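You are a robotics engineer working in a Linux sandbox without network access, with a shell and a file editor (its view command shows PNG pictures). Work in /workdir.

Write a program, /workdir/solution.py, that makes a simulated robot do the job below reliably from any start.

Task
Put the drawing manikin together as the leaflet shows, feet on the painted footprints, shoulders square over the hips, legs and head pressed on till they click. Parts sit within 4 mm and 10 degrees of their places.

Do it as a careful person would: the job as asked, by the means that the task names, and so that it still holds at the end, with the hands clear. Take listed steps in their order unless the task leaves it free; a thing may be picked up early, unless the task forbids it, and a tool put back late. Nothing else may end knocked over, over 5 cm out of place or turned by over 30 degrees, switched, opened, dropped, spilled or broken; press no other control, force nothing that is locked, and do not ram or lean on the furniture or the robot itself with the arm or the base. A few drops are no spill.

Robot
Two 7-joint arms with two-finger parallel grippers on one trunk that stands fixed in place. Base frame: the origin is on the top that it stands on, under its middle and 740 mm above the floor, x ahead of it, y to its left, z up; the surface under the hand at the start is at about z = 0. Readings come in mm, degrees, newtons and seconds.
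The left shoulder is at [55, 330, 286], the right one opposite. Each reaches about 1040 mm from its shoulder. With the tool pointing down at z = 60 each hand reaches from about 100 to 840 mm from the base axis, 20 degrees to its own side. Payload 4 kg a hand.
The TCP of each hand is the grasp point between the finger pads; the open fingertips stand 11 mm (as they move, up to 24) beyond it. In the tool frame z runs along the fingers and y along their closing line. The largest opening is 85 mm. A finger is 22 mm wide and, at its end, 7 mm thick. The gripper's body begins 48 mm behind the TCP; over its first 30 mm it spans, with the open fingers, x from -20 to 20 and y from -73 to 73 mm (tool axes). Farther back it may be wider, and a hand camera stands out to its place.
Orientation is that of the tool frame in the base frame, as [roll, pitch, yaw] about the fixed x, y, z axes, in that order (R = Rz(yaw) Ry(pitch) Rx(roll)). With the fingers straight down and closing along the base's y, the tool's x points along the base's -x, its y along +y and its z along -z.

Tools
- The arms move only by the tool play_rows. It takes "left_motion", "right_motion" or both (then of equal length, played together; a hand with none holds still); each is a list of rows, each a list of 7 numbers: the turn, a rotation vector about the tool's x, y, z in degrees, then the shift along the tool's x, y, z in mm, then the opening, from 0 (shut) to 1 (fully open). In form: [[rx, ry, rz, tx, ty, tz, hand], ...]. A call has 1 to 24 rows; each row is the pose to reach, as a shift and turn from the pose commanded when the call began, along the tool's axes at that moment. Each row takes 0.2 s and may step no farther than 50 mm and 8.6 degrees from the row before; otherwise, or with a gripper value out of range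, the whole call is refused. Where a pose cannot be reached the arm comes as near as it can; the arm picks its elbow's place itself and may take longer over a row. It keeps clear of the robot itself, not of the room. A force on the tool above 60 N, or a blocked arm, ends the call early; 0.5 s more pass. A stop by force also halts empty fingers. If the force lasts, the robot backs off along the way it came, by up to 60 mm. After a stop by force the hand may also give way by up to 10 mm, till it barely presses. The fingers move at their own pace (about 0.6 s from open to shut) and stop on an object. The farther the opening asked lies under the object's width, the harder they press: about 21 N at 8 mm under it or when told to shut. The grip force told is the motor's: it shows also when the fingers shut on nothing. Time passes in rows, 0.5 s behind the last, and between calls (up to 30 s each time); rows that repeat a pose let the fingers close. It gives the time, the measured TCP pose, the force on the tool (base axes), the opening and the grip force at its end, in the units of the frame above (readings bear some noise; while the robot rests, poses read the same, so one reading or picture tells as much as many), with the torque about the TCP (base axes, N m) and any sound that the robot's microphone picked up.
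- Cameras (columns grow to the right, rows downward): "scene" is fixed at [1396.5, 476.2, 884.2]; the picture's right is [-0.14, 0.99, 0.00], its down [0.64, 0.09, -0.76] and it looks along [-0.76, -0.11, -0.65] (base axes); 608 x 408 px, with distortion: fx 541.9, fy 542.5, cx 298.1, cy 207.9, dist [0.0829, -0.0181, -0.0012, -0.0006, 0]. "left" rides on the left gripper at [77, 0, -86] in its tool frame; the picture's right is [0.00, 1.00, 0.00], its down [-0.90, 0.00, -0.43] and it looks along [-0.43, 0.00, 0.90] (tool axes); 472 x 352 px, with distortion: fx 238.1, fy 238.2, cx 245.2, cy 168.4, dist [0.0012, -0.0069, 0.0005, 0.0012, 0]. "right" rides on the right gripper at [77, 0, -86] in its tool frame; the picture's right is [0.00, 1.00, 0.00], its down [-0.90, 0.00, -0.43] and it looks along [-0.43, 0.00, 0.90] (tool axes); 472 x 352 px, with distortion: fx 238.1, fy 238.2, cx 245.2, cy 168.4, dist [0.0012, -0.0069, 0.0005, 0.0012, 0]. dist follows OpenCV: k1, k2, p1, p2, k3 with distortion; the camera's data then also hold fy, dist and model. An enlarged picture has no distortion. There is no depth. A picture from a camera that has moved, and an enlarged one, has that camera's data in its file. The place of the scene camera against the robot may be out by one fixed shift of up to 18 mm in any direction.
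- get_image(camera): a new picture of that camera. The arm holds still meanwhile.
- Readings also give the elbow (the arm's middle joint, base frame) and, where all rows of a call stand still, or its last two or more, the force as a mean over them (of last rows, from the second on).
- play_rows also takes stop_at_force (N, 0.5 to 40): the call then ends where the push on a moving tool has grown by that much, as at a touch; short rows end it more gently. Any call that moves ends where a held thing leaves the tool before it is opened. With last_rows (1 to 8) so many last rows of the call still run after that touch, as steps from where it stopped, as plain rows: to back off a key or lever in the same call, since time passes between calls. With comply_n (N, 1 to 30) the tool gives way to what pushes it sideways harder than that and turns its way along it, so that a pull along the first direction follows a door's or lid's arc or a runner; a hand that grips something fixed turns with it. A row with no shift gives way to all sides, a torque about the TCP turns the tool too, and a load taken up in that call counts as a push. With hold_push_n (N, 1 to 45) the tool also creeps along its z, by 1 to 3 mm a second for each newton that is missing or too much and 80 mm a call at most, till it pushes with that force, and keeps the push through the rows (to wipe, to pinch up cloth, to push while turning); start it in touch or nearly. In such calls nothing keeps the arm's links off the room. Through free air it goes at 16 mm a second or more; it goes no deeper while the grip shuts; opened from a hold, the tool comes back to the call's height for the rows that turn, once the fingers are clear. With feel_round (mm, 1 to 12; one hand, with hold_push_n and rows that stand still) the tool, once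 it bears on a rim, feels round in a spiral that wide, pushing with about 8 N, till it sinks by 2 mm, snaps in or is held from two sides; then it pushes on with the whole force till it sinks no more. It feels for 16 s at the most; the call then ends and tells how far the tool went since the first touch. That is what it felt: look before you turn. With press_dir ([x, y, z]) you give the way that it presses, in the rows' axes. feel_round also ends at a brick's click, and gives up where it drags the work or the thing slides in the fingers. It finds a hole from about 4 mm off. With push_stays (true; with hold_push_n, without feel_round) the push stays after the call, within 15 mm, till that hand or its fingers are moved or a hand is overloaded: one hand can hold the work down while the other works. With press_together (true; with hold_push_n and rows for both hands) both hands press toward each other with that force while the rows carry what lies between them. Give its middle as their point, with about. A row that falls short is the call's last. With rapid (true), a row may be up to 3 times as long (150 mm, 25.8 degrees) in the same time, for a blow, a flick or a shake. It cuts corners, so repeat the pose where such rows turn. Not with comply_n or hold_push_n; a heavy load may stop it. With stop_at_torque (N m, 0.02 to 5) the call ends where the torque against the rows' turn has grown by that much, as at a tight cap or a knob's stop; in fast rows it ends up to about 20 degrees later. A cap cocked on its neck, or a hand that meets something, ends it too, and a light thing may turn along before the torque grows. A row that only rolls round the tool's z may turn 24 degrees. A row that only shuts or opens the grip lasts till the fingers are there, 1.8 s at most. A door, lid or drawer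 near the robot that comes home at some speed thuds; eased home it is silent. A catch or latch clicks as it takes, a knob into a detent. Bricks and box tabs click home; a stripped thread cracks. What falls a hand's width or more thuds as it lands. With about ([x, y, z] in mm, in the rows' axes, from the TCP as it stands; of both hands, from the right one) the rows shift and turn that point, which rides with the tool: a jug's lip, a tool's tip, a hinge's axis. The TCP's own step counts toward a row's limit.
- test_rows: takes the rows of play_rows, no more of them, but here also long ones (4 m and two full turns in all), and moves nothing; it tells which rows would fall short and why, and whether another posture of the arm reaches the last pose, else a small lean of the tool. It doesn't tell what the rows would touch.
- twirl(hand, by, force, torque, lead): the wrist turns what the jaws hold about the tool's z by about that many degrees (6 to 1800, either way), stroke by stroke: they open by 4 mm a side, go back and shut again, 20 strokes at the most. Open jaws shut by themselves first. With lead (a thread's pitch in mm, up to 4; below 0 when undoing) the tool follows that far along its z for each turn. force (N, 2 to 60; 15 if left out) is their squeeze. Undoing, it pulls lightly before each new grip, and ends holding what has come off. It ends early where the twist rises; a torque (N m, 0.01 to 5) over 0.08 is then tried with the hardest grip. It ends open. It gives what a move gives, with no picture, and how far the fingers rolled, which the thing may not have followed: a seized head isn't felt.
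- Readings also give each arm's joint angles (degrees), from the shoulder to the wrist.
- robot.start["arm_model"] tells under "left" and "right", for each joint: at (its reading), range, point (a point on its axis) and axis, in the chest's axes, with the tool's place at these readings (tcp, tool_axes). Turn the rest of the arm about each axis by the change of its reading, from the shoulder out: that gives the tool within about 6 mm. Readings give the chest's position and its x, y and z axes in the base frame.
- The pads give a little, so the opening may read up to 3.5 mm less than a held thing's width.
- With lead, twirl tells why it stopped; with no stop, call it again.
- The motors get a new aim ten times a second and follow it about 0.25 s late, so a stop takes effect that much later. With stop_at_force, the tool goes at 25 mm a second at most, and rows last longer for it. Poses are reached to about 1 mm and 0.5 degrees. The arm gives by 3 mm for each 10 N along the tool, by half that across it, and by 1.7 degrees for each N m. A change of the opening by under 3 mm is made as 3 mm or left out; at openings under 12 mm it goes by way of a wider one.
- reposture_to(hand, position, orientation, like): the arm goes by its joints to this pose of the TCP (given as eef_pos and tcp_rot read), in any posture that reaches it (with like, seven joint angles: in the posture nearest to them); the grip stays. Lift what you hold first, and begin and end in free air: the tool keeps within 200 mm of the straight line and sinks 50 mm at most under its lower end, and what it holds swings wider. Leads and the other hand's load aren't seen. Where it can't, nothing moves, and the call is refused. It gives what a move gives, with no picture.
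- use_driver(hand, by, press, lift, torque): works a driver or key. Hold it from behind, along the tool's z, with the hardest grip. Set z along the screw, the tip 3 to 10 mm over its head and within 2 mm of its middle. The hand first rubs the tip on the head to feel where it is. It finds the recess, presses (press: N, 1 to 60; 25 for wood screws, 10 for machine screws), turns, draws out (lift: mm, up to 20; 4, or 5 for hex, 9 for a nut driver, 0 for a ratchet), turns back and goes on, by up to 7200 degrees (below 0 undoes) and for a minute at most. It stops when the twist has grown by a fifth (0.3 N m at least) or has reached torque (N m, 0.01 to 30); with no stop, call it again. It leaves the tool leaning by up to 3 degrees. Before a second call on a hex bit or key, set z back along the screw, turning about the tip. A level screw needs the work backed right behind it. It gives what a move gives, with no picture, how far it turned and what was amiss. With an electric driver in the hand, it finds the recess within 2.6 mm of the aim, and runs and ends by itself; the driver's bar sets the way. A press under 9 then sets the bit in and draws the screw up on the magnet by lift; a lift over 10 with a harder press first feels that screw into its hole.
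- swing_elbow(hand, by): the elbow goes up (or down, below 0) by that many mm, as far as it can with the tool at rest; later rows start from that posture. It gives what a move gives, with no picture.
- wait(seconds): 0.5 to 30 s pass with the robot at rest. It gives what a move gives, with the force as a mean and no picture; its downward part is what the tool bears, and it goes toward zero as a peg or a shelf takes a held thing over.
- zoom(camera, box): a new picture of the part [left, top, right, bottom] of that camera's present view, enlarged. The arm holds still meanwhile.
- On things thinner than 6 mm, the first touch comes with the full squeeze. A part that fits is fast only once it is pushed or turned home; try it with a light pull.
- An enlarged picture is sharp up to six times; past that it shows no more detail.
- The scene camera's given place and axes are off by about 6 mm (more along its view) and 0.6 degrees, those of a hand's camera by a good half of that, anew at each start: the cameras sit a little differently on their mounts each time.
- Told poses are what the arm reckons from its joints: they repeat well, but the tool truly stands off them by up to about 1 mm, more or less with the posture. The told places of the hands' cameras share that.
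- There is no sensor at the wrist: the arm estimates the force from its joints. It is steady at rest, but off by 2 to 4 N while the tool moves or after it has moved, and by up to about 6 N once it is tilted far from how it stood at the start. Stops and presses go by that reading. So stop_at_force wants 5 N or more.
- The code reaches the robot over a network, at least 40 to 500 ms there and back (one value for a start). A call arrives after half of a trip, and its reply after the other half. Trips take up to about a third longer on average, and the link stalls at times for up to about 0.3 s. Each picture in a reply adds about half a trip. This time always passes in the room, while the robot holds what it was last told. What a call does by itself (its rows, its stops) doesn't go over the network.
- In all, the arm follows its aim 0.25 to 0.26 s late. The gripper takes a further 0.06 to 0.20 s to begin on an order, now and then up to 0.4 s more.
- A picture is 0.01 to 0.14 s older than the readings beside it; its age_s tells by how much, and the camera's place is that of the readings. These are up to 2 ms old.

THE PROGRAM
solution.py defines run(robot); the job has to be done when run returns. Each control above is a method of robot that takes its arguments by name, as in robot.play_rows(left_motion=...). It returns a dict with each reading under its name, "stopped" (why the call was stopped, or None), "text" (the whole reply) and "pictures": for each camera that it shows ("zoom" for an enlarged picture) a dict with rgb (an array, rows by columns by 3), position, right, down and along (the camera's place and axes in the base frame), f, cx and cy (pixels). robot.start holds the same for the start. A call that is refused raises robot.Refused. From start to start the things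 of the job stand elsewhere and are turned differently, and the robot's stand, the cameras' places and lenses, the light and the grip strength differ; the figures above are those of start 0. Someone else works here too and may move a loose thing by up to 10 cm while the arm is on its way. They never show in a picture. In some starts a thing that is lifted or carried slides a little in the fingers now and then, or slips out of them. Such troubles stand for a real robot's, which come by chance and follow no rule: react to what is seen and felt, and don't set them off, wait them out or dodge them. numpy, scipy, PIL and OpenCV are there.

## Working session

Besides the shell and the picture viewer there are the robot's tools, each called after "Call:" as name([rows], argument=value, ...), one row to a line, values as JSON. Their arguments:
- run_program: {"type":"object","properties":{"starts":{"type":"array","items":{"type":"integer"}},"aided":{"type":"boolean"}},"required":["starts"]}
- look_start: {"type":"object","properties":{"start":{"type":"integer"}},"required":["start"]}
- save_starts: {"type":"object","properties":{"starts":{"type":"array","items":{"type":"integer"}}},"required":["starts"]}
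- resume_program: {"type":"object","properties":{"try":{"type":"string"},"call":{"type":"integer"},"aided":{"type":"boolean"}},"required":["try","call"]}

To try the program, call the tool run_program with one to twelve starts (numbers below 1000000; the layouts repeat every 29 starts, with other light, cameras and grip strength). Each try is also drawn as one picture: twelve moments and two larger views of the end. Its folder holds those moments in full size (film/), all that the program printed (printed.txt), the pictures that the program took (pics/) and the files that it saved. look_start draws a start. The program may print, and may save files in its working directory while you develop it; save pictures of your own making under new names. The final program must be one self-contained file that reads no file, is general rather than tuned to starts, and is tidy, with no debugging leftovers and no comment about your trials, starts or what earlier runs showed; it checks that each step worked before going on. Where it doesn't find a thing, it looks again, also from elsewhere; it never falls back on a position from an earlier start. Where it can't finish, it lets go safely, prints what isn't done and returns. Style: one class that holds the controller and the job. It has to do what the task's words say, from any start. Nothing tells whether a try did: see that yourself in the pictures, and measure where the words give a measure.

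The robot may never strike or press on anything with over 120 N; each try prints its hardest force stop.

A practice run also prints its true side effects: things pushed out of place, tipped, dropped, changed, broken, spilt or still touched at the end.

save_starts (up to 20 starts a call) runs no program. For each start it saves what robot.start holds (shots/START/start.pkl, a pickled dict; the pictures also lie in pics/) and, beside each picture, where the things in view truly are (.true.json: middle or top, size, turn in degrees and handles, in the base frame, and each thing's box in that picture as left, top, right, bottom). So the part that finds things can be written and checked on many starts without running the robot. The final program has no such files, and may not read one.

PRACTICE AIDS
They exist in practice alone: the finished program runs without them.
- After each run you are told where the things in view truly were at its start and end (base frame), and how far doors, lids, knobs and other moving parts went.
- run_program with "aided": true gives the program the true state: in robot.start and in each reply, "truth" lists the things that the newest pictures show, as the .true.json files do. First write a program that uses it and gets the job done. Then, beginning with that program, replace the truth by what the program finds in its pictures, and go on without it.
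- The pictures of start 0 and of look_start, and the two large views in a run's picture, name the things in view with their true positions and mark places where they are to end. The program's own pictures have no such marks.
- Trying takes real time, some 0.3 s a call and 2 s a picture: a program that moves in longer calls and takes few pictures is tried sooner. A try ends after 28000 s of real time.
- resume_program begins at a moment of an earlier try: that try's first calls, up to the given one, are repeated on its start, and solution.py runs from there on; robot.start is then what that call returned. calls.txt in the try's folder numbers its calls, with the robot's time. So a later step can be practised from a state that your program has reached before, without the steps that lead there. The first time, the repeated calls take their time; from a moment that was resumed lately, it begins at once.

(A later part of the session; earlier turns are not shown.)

```bash
cd /workdir; cat src/17_parts.py src/30_motion.py
```

```text
# ---------------------------------------------------------------- parts

def part(seats, rests_on, entry, sites, spins=1, flips=False, clicks=False, drops=(0,)):
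    """How a part joins the figure.

    seats: its poses on the plinth; rests_on: the parts that show where that is; entry: how far it slides on;
    sites: where to grip it, as x, z and the widths across y and x; spins and flips: how it may be turned;
    drops: how far above its seat it may be left to slide down its peg."""
    return SimpleNamespace(seats=seats, rests_on=rests_on, entry=entry, sites=sites, spins=spins, flips=flips,
                           clicks=clicks, drops=drops)


PARTS = {
    "leg": part([shift(x, 0, 20) for x in (-14, 14)], ["plinth"], 12, [(0, 110, 22.7, 22.7), (0, 48, 17.5, 17.5)],
                clicks=True),
    "hips": part([shift(z=148.3)], ["leg"], 10.7, [(0, 10, 32, 53.6), (0, 19, 30.5, 52)], spins=2),
    "ball": part([shift(z=178.4)], ["hips"], 32, [(0, 10, 27.5, 27.5)], spins=12, flips=True, drops=(0, 6)),
    "chest": part([shift(z=198.4)], ["hips", "ball"], 12, [(0, 40, 33.8, 56.6)], spins=2),
    "arm": part([turn("z", a) @ shift(19.1, 0, 249.4) for a in (0, 180)], ["chest"], 10,
                [(20.5, -4, 18.8, 18.8), (20.5, -26, 16, 16), (20.5, -62, 13, 13)]),
    "neck": part([shift(z=249.4)], ["chest"], 22.3, [(0, 6, 15, 15)], spins=12, flips=True, drops=(0, 4, 8)),
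    "head": part([shift(z=261.4)], ["chest", "neck"], 10.3, [(0, 19, 27, 27)], spins=12, clicks=True),
}
ORDER = [kind for kind in PARTS for _ in PARTS[kind].seats]
RACK_SLOTS = [RACK_ON_BOARD @ turn("z", a) @ shift(19.1, 0, 125.3) @ turn("y", 3) for a in (0, 180)]
STATIONS = np.array([(0, -20, 10), (230, -20, 10), (-230, -20, 10), (120, -150, 10), (-120, -150, 10), (120, 90, 10),
                     (-120, 90, 10), (400, -120, 10), (-400, -120, 10), (380, 120, 10), (-380, 120, 10)], float)


@cache
def symmetries(kind):
    """The poses in which a part fills the same room as it does unmoved."""
    spins = [turn("z", 360 * i / PARTS[kind].spins) for i in range(PARTS[kind].spins)]
    flip = shift(z=SHAPES[kind].points[:, 2].max()) @ turn("x", 180)
    return spins + [spin @ flip for spin in spins if PARTS[kind].flips]


def tilt(poses):
    """How far tools are from pointing straight down."""
    return np.degrees(np.arccos(np.clip(-poses[..., 2, 2], -1, 1)))


def is_upright(kind, place):
    """Whether a part stands as it does in the figure."""
    return place[2, 2] > 0.98 or (PARTS[kind].flips and place[2, 2] < -0.98)


def is_hanging(thing):
    """Whether a loose thing is an arm on the rack."""
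    return thing.kind == "arm" and thing.place[2, 3] > 100


def grips_of(thing):
    """Ways to grip a part as it rests: tool poses in its frame, each with its width, site and drawback."""
    up, found = thing.place[2, :3], []
    level = np.degrees(np.arctan2(up[1], up[0])) if np.hypot(*up[:2]) > 0.2 else 0.0
    offsets = (0, -4, 4) if is_upright(thing.kind, thing.place) else (0, -4, 4, -7, 7)
    for rank, (x, z, across_y, across_x) in enumerate(PARTS[thing.kind].sites):
        for spin in np.arange(0, 360, 15) + level if across_y == across_x else (0, 90, 180, 270):
            width = across_x if spin % 180 == 90 else across_y
            for lean in range(-165, 181, 15):
                site = shift(x, 0, z) @ turn("z", spin) @ turn("y", lean) @ turn("x", 180)
                if tilt(thing.place @ site) < 62 and abs(up @ site[:3, 1]) < 0.45:
                    found += [SimpleNamespace(tool=site @ shift(off, 0, depth - fingertip(width)), width=width, site=site,
                                              drawback=25 * rank + (width - across_y) + 120 / depth + 8 * abs(off))
                              for depth in (2.5, 4.5, 6, 8, 11, 15) for off in offsets]
    return found


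def room_blocks(board):
    """The table, the board, and the wall with its shelf, brackets and peg rail."""
    boxes = [((-2000, -2000, -500), (2000, 2000, 0)), ((-380, -150, 0), (380, 150, 10)),
             ((-2000, 531, 0), (2000, 1500, 2000)), ((-2000, 290, 737), (2000, 1500, 2000)),
             ((-510, 510, 405), (110, 1500, 510))]
    boxes += [((x - 16, 444, 445), (x + 16, 1500, 480)) for x in (-395, -195, 5)]
    boxes += [((x - 60, 390, 590), (x + 60, 1500, 800)) for x in (-620, 620)]
    return [block(board @ pose(np.add(low, high) / 2), np.subtract(high, low) / 2) for low, high in boxes]


# ---------------------------------------------------------------- the controller and the job

class ManikinBuilder:
    """Finds the parts, takes them one by one and seats them. A step that fails raises RuntimeError."""

    def __init__(self, robot):
        self.robot = robot
        self.readings = dict(robot.start)
        chest = pose(robot.start["chest position"], np.array(robot.start["chest axes"]).T)
        self.arms = {hand: read_arm(robot.start["arm_model"][hand], chest, self.joints(hand)) for hand in HANDS}
        self.opening = {hand: MAX_OPENING for hand in HANDS}
        self.mount = {hand: CAMERA_MOUNT for hand in HANDS}
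        self.mount_share = {hand: 0.35 for hand in HANDS}
        self.grey = {hand: np.zeros(2) for hand in HANDS}
        self.near = self.far = None
        self.board = np.eye(4)
        self.figure = [SimpleNamespace(kind="plinth", place=PLINTH_ON_BOARD, seat=np.eye(4))]
        self.loose = [SimpleNamespace(kind="rack", place=RACK_ON_BOARD)]
        self.loose += [SimpleNamespace(kind="arm", place=slot, merit=2) for slot in RACK_SLOTS]
        self.held = self.unchecked = None
        self.overviews = []
        self.last_seen = []
        self.aim, self.failed_aims = np.eye(4), []
        self.clicks = 0
        self.link_margin = LINK_MARGIN
        self.shunned = {hand: [] for hand in HANDS}

    # ------------------------------------------------------------ readings

    def call(self, name, **arguments):
        """Calls the robot, and keeps track of its readings and of the part that it holds."""
        reply = getattr(self.robot, name)(**arguments)
        self.readings.update(reply)
        self.clicks += any("heard" in line and "snap" in line for line in reply.get("text", "").splitlines())
        if self.held is not None:
            self.held.place = self.tool(self.held.hand) @ self.held.hold
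        return reply

    def tool(self, hand):
        axes = Rotation.from_euler("xyz", self.readings[hand + "_tcp_rot"], degrees=True).as_matrix()
        return pose(self.readings[hand + "_eef_pos"], axes)

    def joints(self, hand):
        return np.array(self.readings[hand + "_joint angles"], float)

    def width(self, hand):
        return float(self.readings[hand + "_grip_width"])

    def check_grip(self):
        """Gives up the held part if the fingers have lost it."""
        if self.held is not None and self.width(self.held.hand) < 5:
            lost, self.held = self.held, None
            self.last_seen = [lost.place[:3, 3]]
            raise RuntimeError(f"the {lost.kind} has left the fingers")

    # ------------------------------------------------------------ clearance

    def robot_blocks(self, hand):
        """The trunk and the other arm."""
        other = HANDS[1 - HANDS.index(hand)]
        points, _, tools = forward(self.arms[other], self.joints(other)[None])
        blocks = [rod((0, 0, -50), (0, 0, 80), 65), rod((0, 0, 0), (0, 0, 1000), 38)]
        chain = [points[0, 1] * (1, 1, 0), points[0, 1], points[0, 3], points[0, 5], apply(tools[0], (0, 0, -140))]
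        blocks += [rod(a - 55 * unit(b - a), b + 55 * unit(b - a), 70) for a, b in zip(chain, chain[1:])]
        return blocks + [block(tools[0] @ shift(22, 0, -80), (92, 80, 105), 40)]

    def obstacles(self, hand, but=None):
        """All that a hand has to keep clear of."""
        blocks = self.robot_blocks(hand) + room_blocks(self.board)
        for thing in self.loose + self.figure:
            if thing.kind == "leaflet":
                blocks.append(block(thing.place @ LEAFLET_LEAN @ shift(0, 12, 150), (222, 20, 162)))
            elif thing is not but:
                blocks += body_blocks(SHAPES[thing.kind], thing.place)
        return blocks

    def moving_spheres(self, hand, opening=None):
        """Spheres that cover the hand, as it is and as it is to open, and what it holds."""
        spheres = [hand_spheres(self.width(hand))]
        if opening is not None:
            spheres.append(hand_spheres(opening))
        if self.held is not None and self.held.hand == hand:
            spheres.append(body_spheres(SHAPES[self.held.kind], self.held.hold))
        return np.vstack(spheres)

    def room(self, hand, joints, blocks, spheres):
        """For each posture, its gap to each obstacle and, last, a measure of the room that the arm leaves itself."""
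        arm = self.arms[hand]
        points, axes, tools = forward(arm, joints)
        on_hand, (on_links, radii) = carry(tools, spheres[:, :3]), link_spheres(points, axes)
        found = np.minimum(gaps(on_hand, spheres[:, 3], blocks), gaps(on_links, radii + self.link_margin, blocks))
        own = [(segment_distance(on_hand, arm.shoulder, end) - spheres[:, 3]).min(1) - 55
               for end in (points[:, 3], points[:, 1] * (1, 1, 0))]
        own += [2 * np.abs(joints - posture).max(1) - 12 for posture in self.shunned[hand]]
        return np.column_stack([found, np.minimum(np.min(own + [5 * (limit_room(arm, joints) - 3)], 0), 60)])

    def path_room(self, hand, joints, path, blocks, spheres):
        """The room (steps, n, obstacles) along a path of rows from each posture, and the postures at its end."""
        traced, reached = [joints], np.ones(len(joints), bool)
        for goal in path:
            joints, miss = approach(self.arms[hand], joints, goal, 2)
            traced.append(joints)
            reached &= miss < 2.5
        if len(joints) == 1:
            traced = [a + (b - a) * s for a, b in zip(traced, traced[1:]) for s in (0, 0.25, 0.5, 0.75)] + traced[-1:]
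        room = self.room(hand, np.vstack(traced), blocks, spheres).reshape(len(traced), len(joints), len(blocks) + 1)
        room[:, ~reached] = -1e3
        return room, joints

    def path_test(self, hand, stops, blocks, spheres, then=None):
        """A function that tells, for postures at the first of some poses, whether rows lead through the rest."""
        path = [p for a, b in zip(stops, stops[1:]) for p in between(a, b, step=30)]

        def passable(joints):
            room, ends = self.path_room(hand, joints, path, blocks, spheres)
            fit = (room[:, :, :-1].min((0, 2)) > -0.5) & (room[:, :, -1].min(0) > 5)
            return fit & then(ends) if then and fit.any() else fit
        return passable

    @staticmethod
    def roomy(room, tight_start=True, tight_end=True):
        """Whether paths keep a margin, which may dwindle only toward an end that is tight anyway."""
        wanted = np.full(room.shape, 8.0)
        if tight_start:
            wanted = np.minimum(wanted, np.maximum(np.maximum.accumulate(room) - 4, np.clip(room[0] - 1.5, -45, 1)))
        if tight_end:
            wanted = np.minimum(wanted, np.maximum(np.maximum.accumulate(room[::-1])[::-1] - 4, 1))
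        return (room >= wanted).all((0, 2))

    # ------------------------------------------------------------ planning

    def lifted(self, hand, tool, height):
        """The tool pose raised to a height and drawn to where the arm reaches it."""
        result = tool.copy()
        result[2, 3] = max(tool[2, 3], height)
        way = result[:3, 3] - WRIST_TO_TCP * result[:3, 2] - self.arms[hand].shoulder
        out = np.linalg.norm(way[:2])
        farthest = np.sqrt(max(700.0 ** 2 - way[2] ** 2, 1.0))
        if height > tool[2, 3] and out > farthest:
            result[:2, 3] -= way[:2] * (1 - farthest / out)
        return result

    def safe_height(self, spheres, *tools):
        """The tool's height at which it passes over any loose part, wherever that may have been put."""
        kinds = self.missing()[self.held is not None:]
        top = max([SHAPES[kind].points[:, 2].max() for kind in kinds] + [40])
        return top + 22 + max((spheres[:, 3] - spheres[:, :3] @ tool[2, :3]).max() for tool in tools)

    def crossings(self, hand, goal, spheres):
        """Pairs of poses over the tool and over a goal, from the lowest safe height up."""
        start = self.tool(hand)
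        lowest = min(start[2, 3], goal[2, 3])
        if np.linalg.norm(goal[:2, 3] - start[:2, 3]) > 110:
            lowest = max(lowest, self.safe_height(spheres, start, goal))
        heights = [lowest] + [h for h in (130, 190, 250, 310, 370, 440) if h > lowest + 20]
        return [(self.lifted(hand, start, h), self.lifted(hand, goal, h)) for h in heights]

    def plan_rows(self, hand, goal, then, blocks, spheres):
        """A way to a pose by rows alone, or None."""
        start, now = self.tool(hand), self.joints(hand)[None]
        for long_way in (False, True):
            for a, b in self.crossings(hand, goal, spheres):
                path = between(start, a, step=35) + between(a, b, long_way) + between(b, goal, step=35)
                room, end = self.path_room(hand, now, path, blocks, spheres)
                if self.roomy(room)[0] and then(end)[0]:
                    return path, [], []
        return None

    def ramps(self, hand, goals, then, blocks, spheres):
        """The postures to which rows lead up from the tool, and those from which they lead down to any of some goals.

        Each comes with these rows and a drawback. The present posture and those at the goals need no rows."""
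        start, now, arm = self.tool(hand), self.joints(hand), self.arms[hand]
        rises, sinks = [SimpleNamespace(joints=now, rows=[start], drawback=150)], []
        for a, _ in self.crossings(hand, goals[0], spheres):
            rows = between(start, a, step=35)
            room, top = self.path_room(hand, now[None], rows, blocks, spheres)
            if self.roomy(room)[0] and hand_gap(a[None], spheres + (0, 0, 0, SWING), blocks)[0] >= 4:
                rises.append(SimpleNamespace(joints=top[0], rows=rows, drawback=len(rows)))
        for rank, goal in enumerate(goals):
            for b, drawback in [(goal, 150)] + [(b, 0) for _, b in self.crossings(hand, goal, spheres)]:
                options, rows = postures(arm, b), between(b, goal, step=35)
                if len(options) and hand_gap(b[None], spheres + (0, 0, 0, SWING), blocks)[0] >= 2:
                    room, end = self.path_room(hand, options, rows, blocks, spheres)
                    fit = self.roomy(room, tight_start=False) & then(goal)(end)
                    drawbacks = drawback + 12 * rank + len(rows) + 2 * (60 - room[0].min(1)) + np.abs(options[:, 4])
                    sinks += [SimpleNamespace(joints=q, rows=rows, drawback=d) for q, d in zip(options[fit], drawbacks[fit])]
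        return rises, sinks

    def can_sweep(self, hand, a, b, blocks, spheres):
        """Whether the joints can turn evenly from one posture to another, the tool near its straight line."""
        places = forward(self.arms[hand], np.linspace(a, b, 12))[2][:, :3, 3]
        straight = np.linspace(places[0], places[-1], len(places))
        if np.linalg.norm(places - straight, axis=1).max() > 150 or places[:, 2].min() < straight[:, 2].min() - 30:
            return False
        count = max(np.abs(b - a).max() / 3, np.linalg.norm(np.diff(places, axis=0), axis=1).max() * 0.7)
        return self.roomy(self.room(hand, np.linspace(a, b, int(count) + 3), blocks, spheres)[:, None])[0]

    def postures_near(self, hand, joints, blocks, spheres):
        """Postures that spread out from a given one, step by step toward more room."""
        random, found = np.random.default_rng(1), [joints[None]]
        rooms = self.room(hand, found[0], blocks, spheres)
        for spread in np.geomspace(0.7, 9, 20):
            parents = random.integers(len(rooms), size=120)
            tries = found[-1][parents] + random.normal(0, spread, (120, 7)) / JOINT_SWEEPS ** 0.7
            room = self.room(hand, tries, blocks, spheres)
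            good = (room >= np.minimum(rooms[parents] - 0.5, 9)).all(1)
            tries, room = np.vstack([found[-1], tries[good]]), np.vstack([rooms, room[good]])
            best = np.argsort(np.maximum(14 - room, 0).sum(1) + random.uniform(0, 3, len(room)))[:12]
            found.append(tries[best])
            rooms = room[best]
        return np.unique(np.vstack(found), axis=0)

    def roadmap(self, hand, rises, sinks, blocks, spheres):
        """Postures, those of the rises and sinks first, and pairs of them that are near each other, with costs."""
        arm, ends = self.arms[hand], np.array([ramp.joints for ramp in rises + sinks])
        wide = hanging_postures(arm)
        wide = wide[rough_gap(arm, wide, blocks) > 0][:2500]
        wide = wide[self.room(hand, wide, blocks, spheres).min(1) >= 9]
        close = [self.postures_near(hand, ramp.joints, blocks, spheres) for ramp in (rises[0], sinks[0])]
        nodes = np.vstack([ends, wide, *close])
        weighted, pairs = nodes * JOINT_SWEEPS, []
        for count in (len(wide), len(nodes) - len(ends)):
            nearest = len(ends) + KDTree(weighted[len(ends):][:count]).query(weighted, 24)[1]
            pairs.append(np.column_stack([np.arange(nearest.size) // 24, nearest.ravel()]))
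        pairs = np.unique(np.vstack(pairs + [pair[:, ::-1] for pair in pairs]), axis=0)
        pairs = pairs[(pairs[:, 1] >= len(rises)) & ((pairs[:, 0] < len(rises)) | (pairs[:, 0] >= len(ends)))]
        clear = np.minimum(rough_gap(arm, nodes, blocks)[pairs].min(1) - 1, 0)
        pairs = pairs[rough_gap(arm, nodes[pairs].mean(1), blocks) > clear]
        low = forward(arm, nodes)[2][:, 2, 3] < self.safe_height(spheres, turn("x", 180))
        costs = 15 + np.linalg.norm(weighted[pairs[:, 0]] - weighted[pairs[:, 1]], axis=1) + 60 * low[pairs[:, 1]]
        return nodes, pairs, costs

    def find_detour(self, hand, rises, sinks, blocks, spheres):
        """A way from one of some rises through the roadmap to one of some sinks, or None."""
        nodes, pairs, costs = self.roadmap(hand, rises, sinks, blocks, spheres)
        origin, sound = len(nodes), set()
        pairs = np.vstack([pairs, [(origin, i) for i in range(len(rises))]])
        costs = np.r_[costs, [rise.drawback for rise in rises]]
        for _ in range(1000):
            graph = csr_matrix((costs, pairs.T), shape=(origin + 1,) * 2)
            total, before = dijkstra(graph, indices=origin, return_predecessors=True)
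            total = total[len(rises):][:len(sinks)] + [sink.drawback for sink in sinks]
            if total.min() > 1e6:
                break
            route = [len(rises) + total.argmin()]
            while route[0] >= len(rises):
                route.insert(0, before[route[0]])
            for i, j in set(zip(route, route[1:])) - sound:
                if self.can_sweep(hand, nodes[i], nodes[j], blocks, spheres):
                    sound.add((i, j))
                else:
                    costs[(pairs[:, 0] == i) & (pairs[:, 1] == j)] = 2e6
            if sound.issuperset(zip(route, route[1:])):
                return rises[route[0]].rows, self.straighten(hand, nodes[route], blocks, spheres), sinks[total.argmin()].rows
        return None

    def straighten(self, hand, route, blocks, spheres):
        """A route of postures without needless stops or wrist turns; its start is left out."""
        even = route.copy()
        even[:, 6] = np.linspace(route[0, 6], route[-1, 6], len(route))
        if all(self.can_sweep(hand, a, b, blocks, spheres) for a, b in zip(even, even[1:])):
            route = even
        kept = [0]
        while kept[-1] < len(route) - 1:
            kept.append(next(j for j in range(len(route) - 1, kept[-1], -1) if j == kept[-1] + 1
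                             or self.can_sweep(hand, route[kept[-1]], route[j], blocks, spheres)))
        return list(route[kept[1:]])

    def plan_travel(self, hand, goals, then, spheres):
        """A way to one of some poses, as rows, postures and rows again, that leaves the arm fit for what follows.

        then(goal)(joints) tells for postures at a goal whether the next moves can be made from them."""
        blocks, feasible = self.obstacles(hand), []
        for goal in goals:
            ends = postures(self.arms[hand], goal) if len(feasible) < 7 else []
            if len(ends) and (then(goal)(ends) & (self.room(hand, ends, blocks, spheres).min(1) > 1)).any():
                feasible.append(goal)
                way = self.plan_rows(hand, goal, then(goal), blocks, spheres)
                if way is not None:
                    return way
        rises, sinks = self.ramps(hand, feasible[:4], then, blocks, spheres) if feasible else ([], [])
        sinks.sort(key=lambda sink: sink.drawback)
        pairs = [(rise.drawback + sink.drawback + np.abs(rise.joints - sink.joints).max(), rise, sink)
                 for rise in rises for sink in sinks]
        spheres = spheres + (0, 0, 0, SWING)
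        for _, rise, sink in sorted(pairs, key=lambda pair: pair[0])[:30]:
            if self.can_sweep(hand, rise.joints, sink.joints, blocks, spheres):
                return rise.rows, [sink.joints], sink.rows
        return self.find_detour(hand, rises, sinks, blocks, spheres) if sinks else None

    # ------------------------------------------------------------ motion

    def play(self, hand, path, opening=None, **options):
        """Plays tool poses as rows, with the fingers going to an opening in mm. Returns the last reply."""
        if opening is not None:
            self.opening[hand] = opening
        grip = float(np.clip(self.opening[hand] / MAX_OPENING, 0, 1))
        start = self.tool(hand)
        size = int(np.ceil(len(path) / np.ceil(len(path) / 24)))
        for first in range(0, len(path), size):
            steps = [inverse(start) @ goal for goal in path[first:first + size]]
            rows = [[*Rotation.from_matrix(s[:3, :3]).as_rotvec(degrees=True).tolist(), *s[:3, 3].tolist(), grip]
                    for s in steps]
            reply = self.call("play_rows", **{hand + "_motion": rows}, **options)
            self.check_grip()
            start = start @ steps[-1]
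            if reply["stopped"] or apart(self.tool(hand), start)[0] > 15:
                break
        return reply

    def line(self, hand, goal, step=45.0, opening=None, **options):
        return self.play(hand, between(self.tool(hand), goal, step=step), opening, **options)

    def set_grip(self, hand, opening):
        return self.play(hand, [self.tool(hand)], opening)

    def shun(self, hand, joints, blocked):
        """Keeps later plans away from a posture; if the arm was blocked there, they also give it more room."""
        self.shunned[hand].append(joints)
        self.link_margin = min(self.link_margin + 5 * blocked, 2.5 * LINK_MARGIN)

    def follow(self, hand, path, opening=None):
        """Plays a path, if it moves at all, and lets the arm settle. Tells whether the tool is at its end."""
        start = self.tool(hand)
        path = [p for p, q in zip(path, [start] + path) if max(apart(p, q)) > 0.3]
        if not path and opening in (None, self.opening[hand]):
            return True
        path = path or [start]
        if self.play(hand, path + path[-1:], opening)["stopped"]:
            self.shun(hand, self.joints(hand), True)
            reached = np.argmin([sum(apart(self.tool(hand), p)) for p in path])
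            self.line(hand, ([start] * 2 + path)[reached])
            return False
        distance, angle = apart(self.tool(hand), path[-1])
        return distance < 4 and angle < 2

    def turn_joints(self, hand, joints):
        """Sends the arm to a posture. Tells whether it was stopped on the way."""
        goal = forward(self.arms[hand], joints[None])[2][0]
        orientation = Rotation.from_matrix(goal[:3, :3]).as_euler("xyz", degrees=True)
        try:
            reply = self.call("reposture_to", hand=hand, position=goal[:3, 3].tolist(),
                              orientation=orientation.tolist(), like=joints.tolist())
        except self.robot.Refused:
            return False
        self.check_grip()
        return bool(reply["stopped"])

    def reposture(self, hand, joints):
        """Changes the arm's posture, and goes back if something is in the way. Tells whether it got there."""
        start = self.joints(hand)
        if self.turn_joints(hand, joints):
            self.shun(hand, self.joints(hand), True)
            self.turn_joints(hand, start)
            return False
        miss = np.abs(self.joints(hand) - joints).max()
        if miss > 5 and np.abs(self.joints(hand) - start).max() < 5:
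            self.shun(hand, joints, False)
        return miss <= 5

    def visit(self, hand, goals, then=None, opening=None):
        """Takes the tool round everything known to one of some poses, the first ones by preference.

        Tells whether it got there; then(goal) gives the test that the posture there has to pass."""
        then = then or (lambda goal: lambda joints: np.ones(len(joints), bool))
        for _ in range(6):
            way = self.plan_travel(hand, goals, then, self.moving_spheres(hand, opening))
            if way is None:
                return False
            first, route, last = way
            goal = (first + last)[-1]
            if (self.follow(hand, first, opening) and all(self.reposture(hand, joints) for joints in route)
                    and self.follow(hand, last) and max(apart(self.tool(hand), goal)) < 4
                    and then(goal)(self.joints(hand)[None])[0]):
                return True
        return False

    def visit_nearest(self, hand, goals, then=None, opening=None):
        """As visit, with the poses that are nearest and least slanted first."""
        goals = sorted(goals, key=lambda goal: np.dot(apart(self.tool(hand), goal), (1, 3)) + 3 * tilt(goal))
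        return self.visit(hand, goals, then, opening)

    def stand_off(self, hand, near, then, opening=None):
        """Goes beside and above a pose, for a first look at what lies there."""
        blocks, spheres = self.obstacles(hand), self.moving_spheres(hand, opening)
        height = max(self.safe_height(spheres, near), near[2, 3] + 15)
        side = np.copysign(45, (self.arms[hand].shoulder - near[:3, 3]) @ near[:3, 1])
        bases = [near @ shift(z=(height - near[2, 3]) / near[2, 2])] if 10 < tilt(near) < 63 else []
        goals = [self.lifted(hand, base @ shift(y=y), height) for base in bases + [near] for y in (side, -side, 0)]
        if not self.visit(hand, goals + [near], lambda goal: self.path_test(hand, [goal, near], blocks, spheres, then),
                          opening):
            raise RuntimeError("the arm finds no way there")
```

```bash
cd /workdir; cat src/20_vision.py src/25_detect.py
```

```text
# ---------------------------------------------------------------- pictures

# How warmth and brightness tend to drop across the outline of each tone.
EDGE_SIGNS = {"light": (1, 0), "dark": (1, -0.5), "steel": (-0.5, 0), "black": (0, -1), "white": (-1, 1),
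              "grey": (-1, 0), "hole": (0, -1), "crease": (0, 0)}


def tints(colours):
    """Log ratios of red to green and of green to blue."""
    return -np.diff(np.log(colours + 4), axis=-1)


def read_view(picture, camera):
    """A picture with its camera's pose; hiders and load will list what stands in the way."""
    image = cv2.GaussianBlur(picture["rgb"].astype(np.float32), (0, 0), 0.8)
    return SimpleNamespace(image=image, camera=camera, f=picture["f"], centre=np.array([picture["cx"], picture["cy"]]),
                           size=np.array(image.shape[1::-1]), hiders=[], load=[])


def shrunk(view, factor):
    image = cv2.resize(view.image, None, fx=factor, fy=factor, interpolation=cv2.INTER_AREA)
    return changed(view, image=image, f=view.f * factor, centre=(view.centre + 0.5) * factor - 0.5,
                   size=np.array(image.shape[1::-1]))


def project(view, points):
    """Pixels and depths of points."""
    local = (points - view.camera[:3, 3]) @ view.camera[:3, :3]
    depth = np.maximum(local[..., 2], 1.0)
    return local[..., :2] / depth[..., None] * view.f + view.centre, depth


def on_level(view, pixels, height):
    """The points at a height that show at some pixels."""
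    rays = (pixels - view.centre) / view.f @ view.camera[:3, :2].T + view.camera[:3, 2]
    return view.camera[:3, 3] + rays * (height - view.camera[2, 3]) / np.minimum(rays[..., 2:], -0.05)


def in_frame(view, pixels, border=0.0):
    return ((pixels >= border) & (pixels <= view.size - 1 - border)).all(-1)


def sample(image, pixels):
    """Values of an image at a two-dimensional array of pixels."""
    return cv2.remap(image, pixels.astype(np.float32), None, cv2.INTER_LINEAR, borderMode=cv2.BORDER_REPLICATE)


def hidden(view, points, body, place, grow):
    """Which points a body, grown by so much, hides from the camera."""
    back = inverse(place)
    eye, points = apply(back, view.camera[:3, 3]), apply(back, points)
    result, rays = np.zeros(len(points), bool), unit(points - eye)
    for piece in body.pieces:
        middle = piece.points.mean(0)
        reach = np.linalg.norm(piece.points - middle, axis=1).max() + abs(grow)
        open_ones = np.flatnonzero(~result & (np.linalg.norm(np.cross(rays, middle - eye), axis=1) < reach))
        slope = (points[open_ones] - eye) @ piece.planes[:, :3].T
        slope[np.abs(slope) < 1e-9] = 1e-9
        crossing = (grow - piece.planes[:, 3] - piece.planes[:, :3] @ eye) / slope
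        enters = np.where(slope < 0, crossing, 0.0).max(1)
        result[open_ones] = enters < np.where(slope > 0, crossing, 1.0).min(1)
    return result


def in_sight(view, points):
    """Which points are in the picture and behind nothing else that is known."""
    pixels, depth = project(view, points)
    seen = in_frame(view, pixels, 3) & (depth > 20)
    for body, place, grow in view.hiders:
        seen[seen] = ~hidden(view, points[seen], body, place, grow)
    return seen


def outline(view, body, place, spacing=1.0):
    """Points on the edges that a body shows, with their pixels, outward normals and piece or mark."""
    found, lifts = [], [np.zeros(3)] * len(body.pieces) + [place[:3, :3] @ m.lift for m in body.marks]
    for owner, item in enumerate(body.pieces + body.marks):
        loop = apply(place, item.points)
        pixels, depth = project(view, loop)
        order = cv2.convexHull(pixels.astype(np.float32), returnPoints=False)[:, 0]
        loop, pixels, depth = (a[np.r_[order, order[0]]] for a in (loop, pixels, depth))
        sides = np.diff(pixels, axis=0)
        run = np.r_[0, np.cumsum(np.linalg.norm(sides, axis=1) + 1e-6)]
        step = max(3.0, spacing * view.f / depth.mean(), run[-1] / 250)
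        stops = np.arange(step / 2, run[-1], step)
        side = np.searchsorted(run, stops) - 1
        share = (stops - run[side]) / np.diff(run)[side]
        share = share * depth[side] / (share * depth[side] + (1 - share) * depth[side + 1])
        points = loop[side] + share[:, None] * (loop[side + 1] - loop[side])
        normals, plain = unit(sides[side])[:, ::-1] * (1, -1), np.ones(len(side), bool)
        if lifts[owner].any():
            sunk = project(view, points + lifts[owner])[0] - project(view, points)[0]
            plain = (sunk * normals).sum(1) > -1.2 * view.f / depth.mean()
            plain &= unit(view.camera[:3, 3] - loop[0]) @ unit(lifts[owner]) > 0.3
        found.append(np.column_stack([points, normals, np.full(len(side), owner)])[plain])
    found = np.vstack(found)
    found = found[in_sight(view, found[:, :3])]
    found = found[~hidden(view, found[:, :3] + np.array(lifts)[found[:, 5].astype(int)], body, place, -0.15)]
    pixels, depth = project(view, found[:, :3])
    owners, signs = found[:, 5].astype(int), np.array([EDGE_SIGNS[item.tone] for item in body.pieces + body.marks])
    return SimpleNamespace(points=found[:, :3], pixels=pixels, normals=found[:, 3:5], owners=owners,
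                           signs=signs[owners], scale=view.f / depth)


def find_edges(view, line, reach):
    """For outline points, how many mm outward the best edge within reach lies, and how far to trust it."""
    span = max(2.5, reach * np.median(line.scale))
    step = max(0.5, span / 14)
    offsets = np.arange(-np.ceil(span / step) - 2, np.ceil(span / step) + 3) * step
    across = line.pixels[:, None] + offsets[:, None] * line.normals[:, None]
    sideways = line.normals[:, None, ::-1] * (1.5, -1.5)
    colours = sum(sample(view.image, across + s * sideways) for s in (-1, 0, 1)) / 3
    drop = colours[:, :-4] - colours[:, 4:] if step < 0.8 else colours[:, 1:-3] - colours[:, 3:-1]
    drop /= 25 + colours.mean((1, 2), keepdims=True)
    tint = tints(colours + 8)
    fading = tint[:, :-4] - tint[:, 4:]
    contrast = np.hypot(np.abs(drop).mean(2), 1.5 * np.linalg.norm(fading, axis=2))
    expected = line.signs[:, :1] * (fading @ (1, 0.5)) / 0.06 + line.signs[:, 1:] * drop.mean(2) / 0.15
    fitting = (1 + np.clip(expected, -0.85, 2))[:, 1:-1]
    offsets, inner = offsets[3:-3], contrast[:, 1:-1]
    peaks = (inner >= contrast[:, :-2]) & (inner >= contrast[:, 2:])
    merit = peaks * np.sqrt(inner) * fitting * np.exp(-0.5 * (offsets / span) ** 2)
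    best, rows = merit.argmax(1), np.arange(len(merit))
    before, top, after = (contrast[rows, best + i] for i in range(3))
    fine = np.clip(0.5 * (after - before) / np.maximum(2 * top - before - after, 1e-6), -0.5, 0.5)
    misses = (offsets[best] + fine * step) / line.scale
    trust = peaks.any(1) * np.clip(top / 0.12 - 0.25, 0, 1) * np.minimum(fitting[rows, best] / 2, 1)
    return misses, trust * in_sight(view, line.points + misses[:, None] * line.normals @ view.camera[:3, :2].T)


def edge_equations(view, body, place, reach):
    """Weighted outline points: how each one's edge moves as the point does, and how far it has to."""
    line = outline(view, body, place, max(1.0, reach / 2))
    if len(line.points) < 3:
        return np.empty((0, 3)), np.empty((0, 3)), np.empty(0)
    misses, trust = find_edges(view, line, reach)
    slant = ((line.pixels - view.centre) * line.normals).sum(1) / view.f
    pulls = np.column_stack([line.normals, -slant]) @ view.camera[:3, :3].T
    blur = np.hypot(0.12, 0.5 / line.scale)
    weights = np.sqrt(trust) / (1 + (misses / np.maximum(blur, reach / 3)) ** 2) / (3 * blur)
    return line.points, pulls * weights[:, None], misses * weights


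def fit(views, body, pivot, doubt, widest=4.0, start=None):
    """The motion that lays a body's outline on the edges in the pictures, sought at first so many mm round it.

    doubt tells how far (mm, degrees) the body may be out along and about the axes of the pose pivot."""
    stiffness = 1 / (np.array(doubt, float) * ((1,) * 3 + (np.pi / 180,) * 3)) ** 2
    pivot = squared(pivot)
    moved = np.eye(4) if start is None else inverse(pivot) @ start @ pivot
    for reach in [*np.geomspace(widest, 0.5, int(3 * np.log(widest / 0.5)) + 2), 0.5]:
        place = pivot @ moved @ inverse(pivot)
        numbers = np.r_[moved[:3, 3], Rotation.from_matrix(moved[:3, :3]).as_rotvec()]
        points, pulls, misses = map(np.concatenate, zip(*(edge_equations(v, body, place, reach) for v in views)))
        pulls = pulls @ pivot[:3, :3]
        rows = np.hstack([pulls, np.cross(apply(inverse(pivot), points) - moved[:3, 3], pulls)])
        step = np.linalg.solve(rows.T @ rows + np.diag(stiffness), rows.T @ misses - stiffness * numbers)
        moved = pose(moved[:3, 3] + step[:3], Rotation.from_rotvec(step[3:]).as_matrix() @ moved[:3, :3])
    return squared(pivot @ moved @ inverse(pivot))


def agreement(views, body, place):
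    """The least share of a body's outline that lies on edges, over the views that show enough of it."""
    shares = []
    for view in views:
        line = outline(view, body, place)
        each = np.maximum(1.0, 3 / line.scale)
        if each.sum() > 25:
            misses, trust = find_edges(view, line, 1.2)
            shares.append(each @ ((trust > 0.15) & (np.abs(misses) < np.hypot(0.45, 0.9 / line.scale))) / each.sum())
    return min(shares, default=0.0)


def best_fit(views, body, pivot, doubt, reach, enough):
    """As fit, but tried anew from all round the result till the agreement, which it also tells, is enough."""
    nudges = [pivot @ pose(n[:3], Rotation.from_rotvec(n[3:], degrees=True).as_matrix()) @ inverse(pivot)
              for n in np.vstack([np.diag(doubt), -np.diag(doubt)]) * 1.5 if np.abs(n).max() > 3.5]
    best, starts = (np.eye(4), -1.0), [np.eye(4)]
    while best[1] < enough and starts:
        fits = [fit(views, body, pivot, doubt, reach, start) for start in starts]
        moved, share = max(((m, agreement(views, body, m)) for m in fits), key=lambda pair: pair[1])
        if share < best[1] + 0.04:
            break
        best, starts = (moved, share), [moved @ nudge for nudge in nudges]
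    return best


# ---------------------------------------------------------------- finding things

def paint(view, points, canvas, value=1):
    """Fills on a canvas what a convex set of points covers."""
    local = apply(inverse(view.camera), points)
    front, back = local[local[:, 2] > 10], local[local[:, 2] <= 10]
    if len(front):
        share = (front[:, None, 2:] - 10) / (front[:, None, 2:] - back[:, 2:])
        local = np.vstack([front, (front[:, None] + share * (back - front[:, None])).reshape(-1, 3)])
        pixels = (local[:, :2] / local[:, 2:] * view.f + view.centre).astype(np.float32)
        cv2.fillConvexPoly(canvas, np.round(8 * cv2.convexHull(pixels)).astype(np.int32), value, cv2.LINE_8, 3)
    return canvas


def blank(view):
    return np.zeros(view.size[::-1], np.uint8)


def silhouette(view, body, place):
    """A canvas with 1 where a body shows light wood, 2 for dark wood and 3 for anything else."""
    canvas, eye = blank(view), apply(inverse(place), view.camera[:3, 3])
    for piece in sorted(body.pieces, key=lambda p: -np.linalg.norm(p.points.mean(0) - eye)):
        paint(view, apply(place, piece.points), canvas, {"light": 1, "dark": 2}.get(piece.tone, 3))
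    return canvas


def disc(radius):
    size = 2 * int(round(radius)) + 1
    return cv2.getStructuringElement(cv2.MORPH_ELLIPSE, (size, size))


def uncovered(view):
    """Where no hider shows in a view."""
    covered = blank(view)
    for body, place, grow in view.hiders:
        distance = np.linalg.norm(apply(place, body.centre) - view.camera[:3, 3])
        covered |= cv2.dilate(silhouette(view, body, place), disc(min((2 * grow / distance + 0.004) * view.f, 20)))
    return covered == 0


def border_pairs(corners, gap, warmer, brighter=0.0, spacing=40.0):
    """Pairs of points just inside and outside a flat outline, and how the inner one should differ."""
    found, middle = [], corners.mean(0)
    for a, b in zip(corners, np.roll(corners, -1, 0)):
        count, along = int(np.linalg.norm(b - a) / spacing) + 1, unit(b - a)
        inward = gap * unit(middle - a - along * (along @ (middle - a)))
        found += [(*(p + inward), *(p - inward), warmer, brighter)
                  for p in a + (np.arange(count)[:, None] + 0.5) / count * (b - a)]
    return np.array(found)


def board_pairs(gap):
    """Pairs of points that tell the grey board from the table, and the plinth and the rack from the board."""
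    pairs = [border_pairs(rectangle(10, 380, 150), gap, -1),
             border_pairs(apply(PLINTH_ON_BOARD, oval(15, 61)[::2]), gap, 1, -0.3)]
    on_rack = [apply(RACK_ON_BOARD, [(0, 0, z), (x, y, z)]) for z in (40, 70, 100) for x, y in CIRCLE[::8] * (45 + gap)]
    return np.vstack(pairs + [(*inner, *outer, 1, -0.3) for inner, outer in on_rack])


def leaflet_pairs(gap):
    return border_pairs(apply(LEAFLET_LEAN, [(-210, 0, 0), (210, 0, 0), (210, 0, 297), (-210, 0, 297)]), gap, -1, 0.5, 25)


def best_stand(views, pairs, around, spans, steps):
    """The pose, shifted and turned on the level from a given one, at which pairs of points differ as they should.

    Also tells the share of all pairs that do so there."""
    xs, ys, yaws = (np.arange(-span, span + 0.01, step) for span, step in zip(spans, steps))
    shifts = np.stack(np.meshgrid(xs, ys, [0]), -1).reshape(-1, 1, 3) @ around[:3, :3].T
    scores = np.zeros((len(yaws), len(shifts)))
    for view in views:
        logs = np.log(view.image + 10)
        looks = np.dstack([logs[..., 0] - logs[..., 2], logs.mean(2)])
        looks[~uncovered(view)] = np.nan
        looks[[0, -1]] = looks[:, [0, -1]] = np.nan
        for score, yaw in zip(scores, yaws):
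            inner, outer = (sample(looks, project(view, apply(around @ turn("z", yaw), points) + shifts)[0])
                            for points in (pairs[:, :3], pairs[:, 3:6]))
            score += np.nansum(np.tanh(((inner - outer) * pairs[:, 6:]).sum(2) / 0.12), 1)
    i, j = np.unravel_index(scores.argmax(), scores.shape)
    return pose(shifts[j, 0]) @ around @ turn("z", yaws[i]), scores[i, j] / len(pairs)


def board_top(view, board):
    """Where a view looks at the inner part of the board."""
    return paint(view, apply(board, rectangle(10, 373, 143)), blank(view)) > 0


def wood_maps(view, board, grey):
    """How surely each pixel shows light and dark wood (1) or bare table or board (-1); grey is the board's tint."""
    tint = tints(view.image) - grey
    limit = np.where(board_top(view, board)[..., None], (0.11, 0.14), (0.155, 0.245))
    limit = limit * (170 / np.clip(view.image[..., 1:2], 40, None)) ** 0.35
    wood = np.clip(((tint - limit) / 0.03).max(2), -1, 1)
    wood *= np.clip((view.image.mean(2) - 10) / 20, 0, 1) * np.clip((254 - view.image[..., 1]) / 6, 0, 1)
    wood *= uncovered(view) * paint(view, apply(board, TABLE), blank(view))
    light = np.clip((tint @ (-1.2, 1) + 0.015) / 0.06, 0, 1)
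    return np.dstack([np.minimum(wood, wood * share) for share in (light, 1 - light)]).astype(np.float32)


def wood_patches(view, maps):
    """The patches of wood, largest first, each with its mask, its area and its corners on the ground."""
    scale = view.f / project(view, on_level(view, view.size / 2, 20))[1]
    wood = cv2.morphologyEx((maps.sum(2) > 0.3).astype(np.uint8), cv2.MORPH_OPEN, disc(1.4 * scale))
    count, labels, stats, middles = cv2.connectedComponentsWithStats(cv2.dilate(wood, disc(1.5 * scale)))
    patches = []
    for i in range(1, count):
        mask, middle = (labels == i) & (wood > 0), on_level(view, middles[i], 20)
        corners = stats[i, :2] + stats[i, 2:4] * np.array([(0, 0), (0, 1), (1, 0), (1, 1)])
        patches.append(SimpleNamespace(mask=mask, pixel=middles[i], middle=middle, corners=on_level(view, corners, 20),
                                       area=mask.sum() * (project(view, middle)[1] / view.f) ** 2))
    return sorted((patch for patch in patches if patch.area > 16), key=lambda patch: -patch.area)


def slide(view, maps, body, place, reach):
    """Shifts a body on the level, by up to so many pixels, to where it covers most wood.

    Tells its pose, the wood that it covers and its size, both in pixels."""
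    canvas = silhouette(view, body, place)
    x, y, width, height = cv2.boundingRect(canvas)
    if not width:
        return place, 0.0, 1.0
    template = (canvas[y:y + height, x:x + width, None] == (1, 2)).astype(np.float32)
    window = cv2.copyMakeBorder(maps, *[reach] * 4, cv2.BORDER_CONSTANT)[y:y + height + 2 * reach, x:x + width + 2 * reach]
    _, most, _, at = cv2.minMaxLoc(cv2.matchTemplate(window, template, cv2.TM_CCORR))
    centre = apply(place, body.centre)
    moved = on_level(view, project(view, centre)[0] + at - reach, centre[2])
    return pose(moved - centre) @ place, most, max(template.sum(), 1.0)


@cache
def rest_poses(kind):
    """The poses, round its centre, in which a part can rest on a level top, with the height of its centre."""
    body = SHAPES[kind]
    planes = ConvexHull(body.points - body.centre).equations
    downs, heights = planes[:, :3], -planes[:, 3]
    balanced = ((downs * heights[:, None]) @ downs.T - heights).max(1) < 0.05
    steady = np.flatnonzero(balanced & (downs[:, 2] < 0.9) & (heights < 72))
    poses = []
    for i in steady[np.argsort(heights[steady])]:
        if all(angle_between(same[:3, :3] @ downs[i], -other[2, :3]) > 25 for other in poses for same in symmetries(kind)):
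            axes = Rotation.align_vectors([-UP], [downs[i]])[0].as_matrix()
            poses.append(pose((0, 0, heights[i]), axes) @ pose(-body.centre))
    turned_poses = []
    for rest in poses:
        for place in (turn("z", yaw) @ rest for yaw in range(0, 360, 15)):
            if all(difference(kind, place, other) > 11 for other in turned_poses[-24:]):
                turned_poses.append(place)
    return turned_poses


def difference(kind, a, b):
    """The angle between two poses of a part, as far as it shows."""
    if PARTS[kind].spins > 2:
        angle = angle_between(a[:3, 2], b[:3, 2])
        return min(angle, 180 - angle) if PARTS[kind].flips else angle
    return turning(a @ np.array(symmetries(kind)), b).min()


def settled(body, place, ground):
    """Where a body comes to rest when it is let down; ground gives the heights under points."""
    for _ in range(6):
        points, centre = apply(place, body.points), apply(place, body.centre)
        arms = points - centre
        lifts = np.column_stack([np.ones(len(arms)), arms[:, 1], -arms[:, 0]])
        step = linprog((1, 0, 0), -lifts, points[:, 2] - ground(points), bounds=[(None, None)] + [(-0.1, 0.1)] * 2).x
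        place = pose(centre + step[0] * UP, Rotation.from_rotvec((*step[1:], 0)).as_matrix()) @ pose(-centre) @ place
    return place
```

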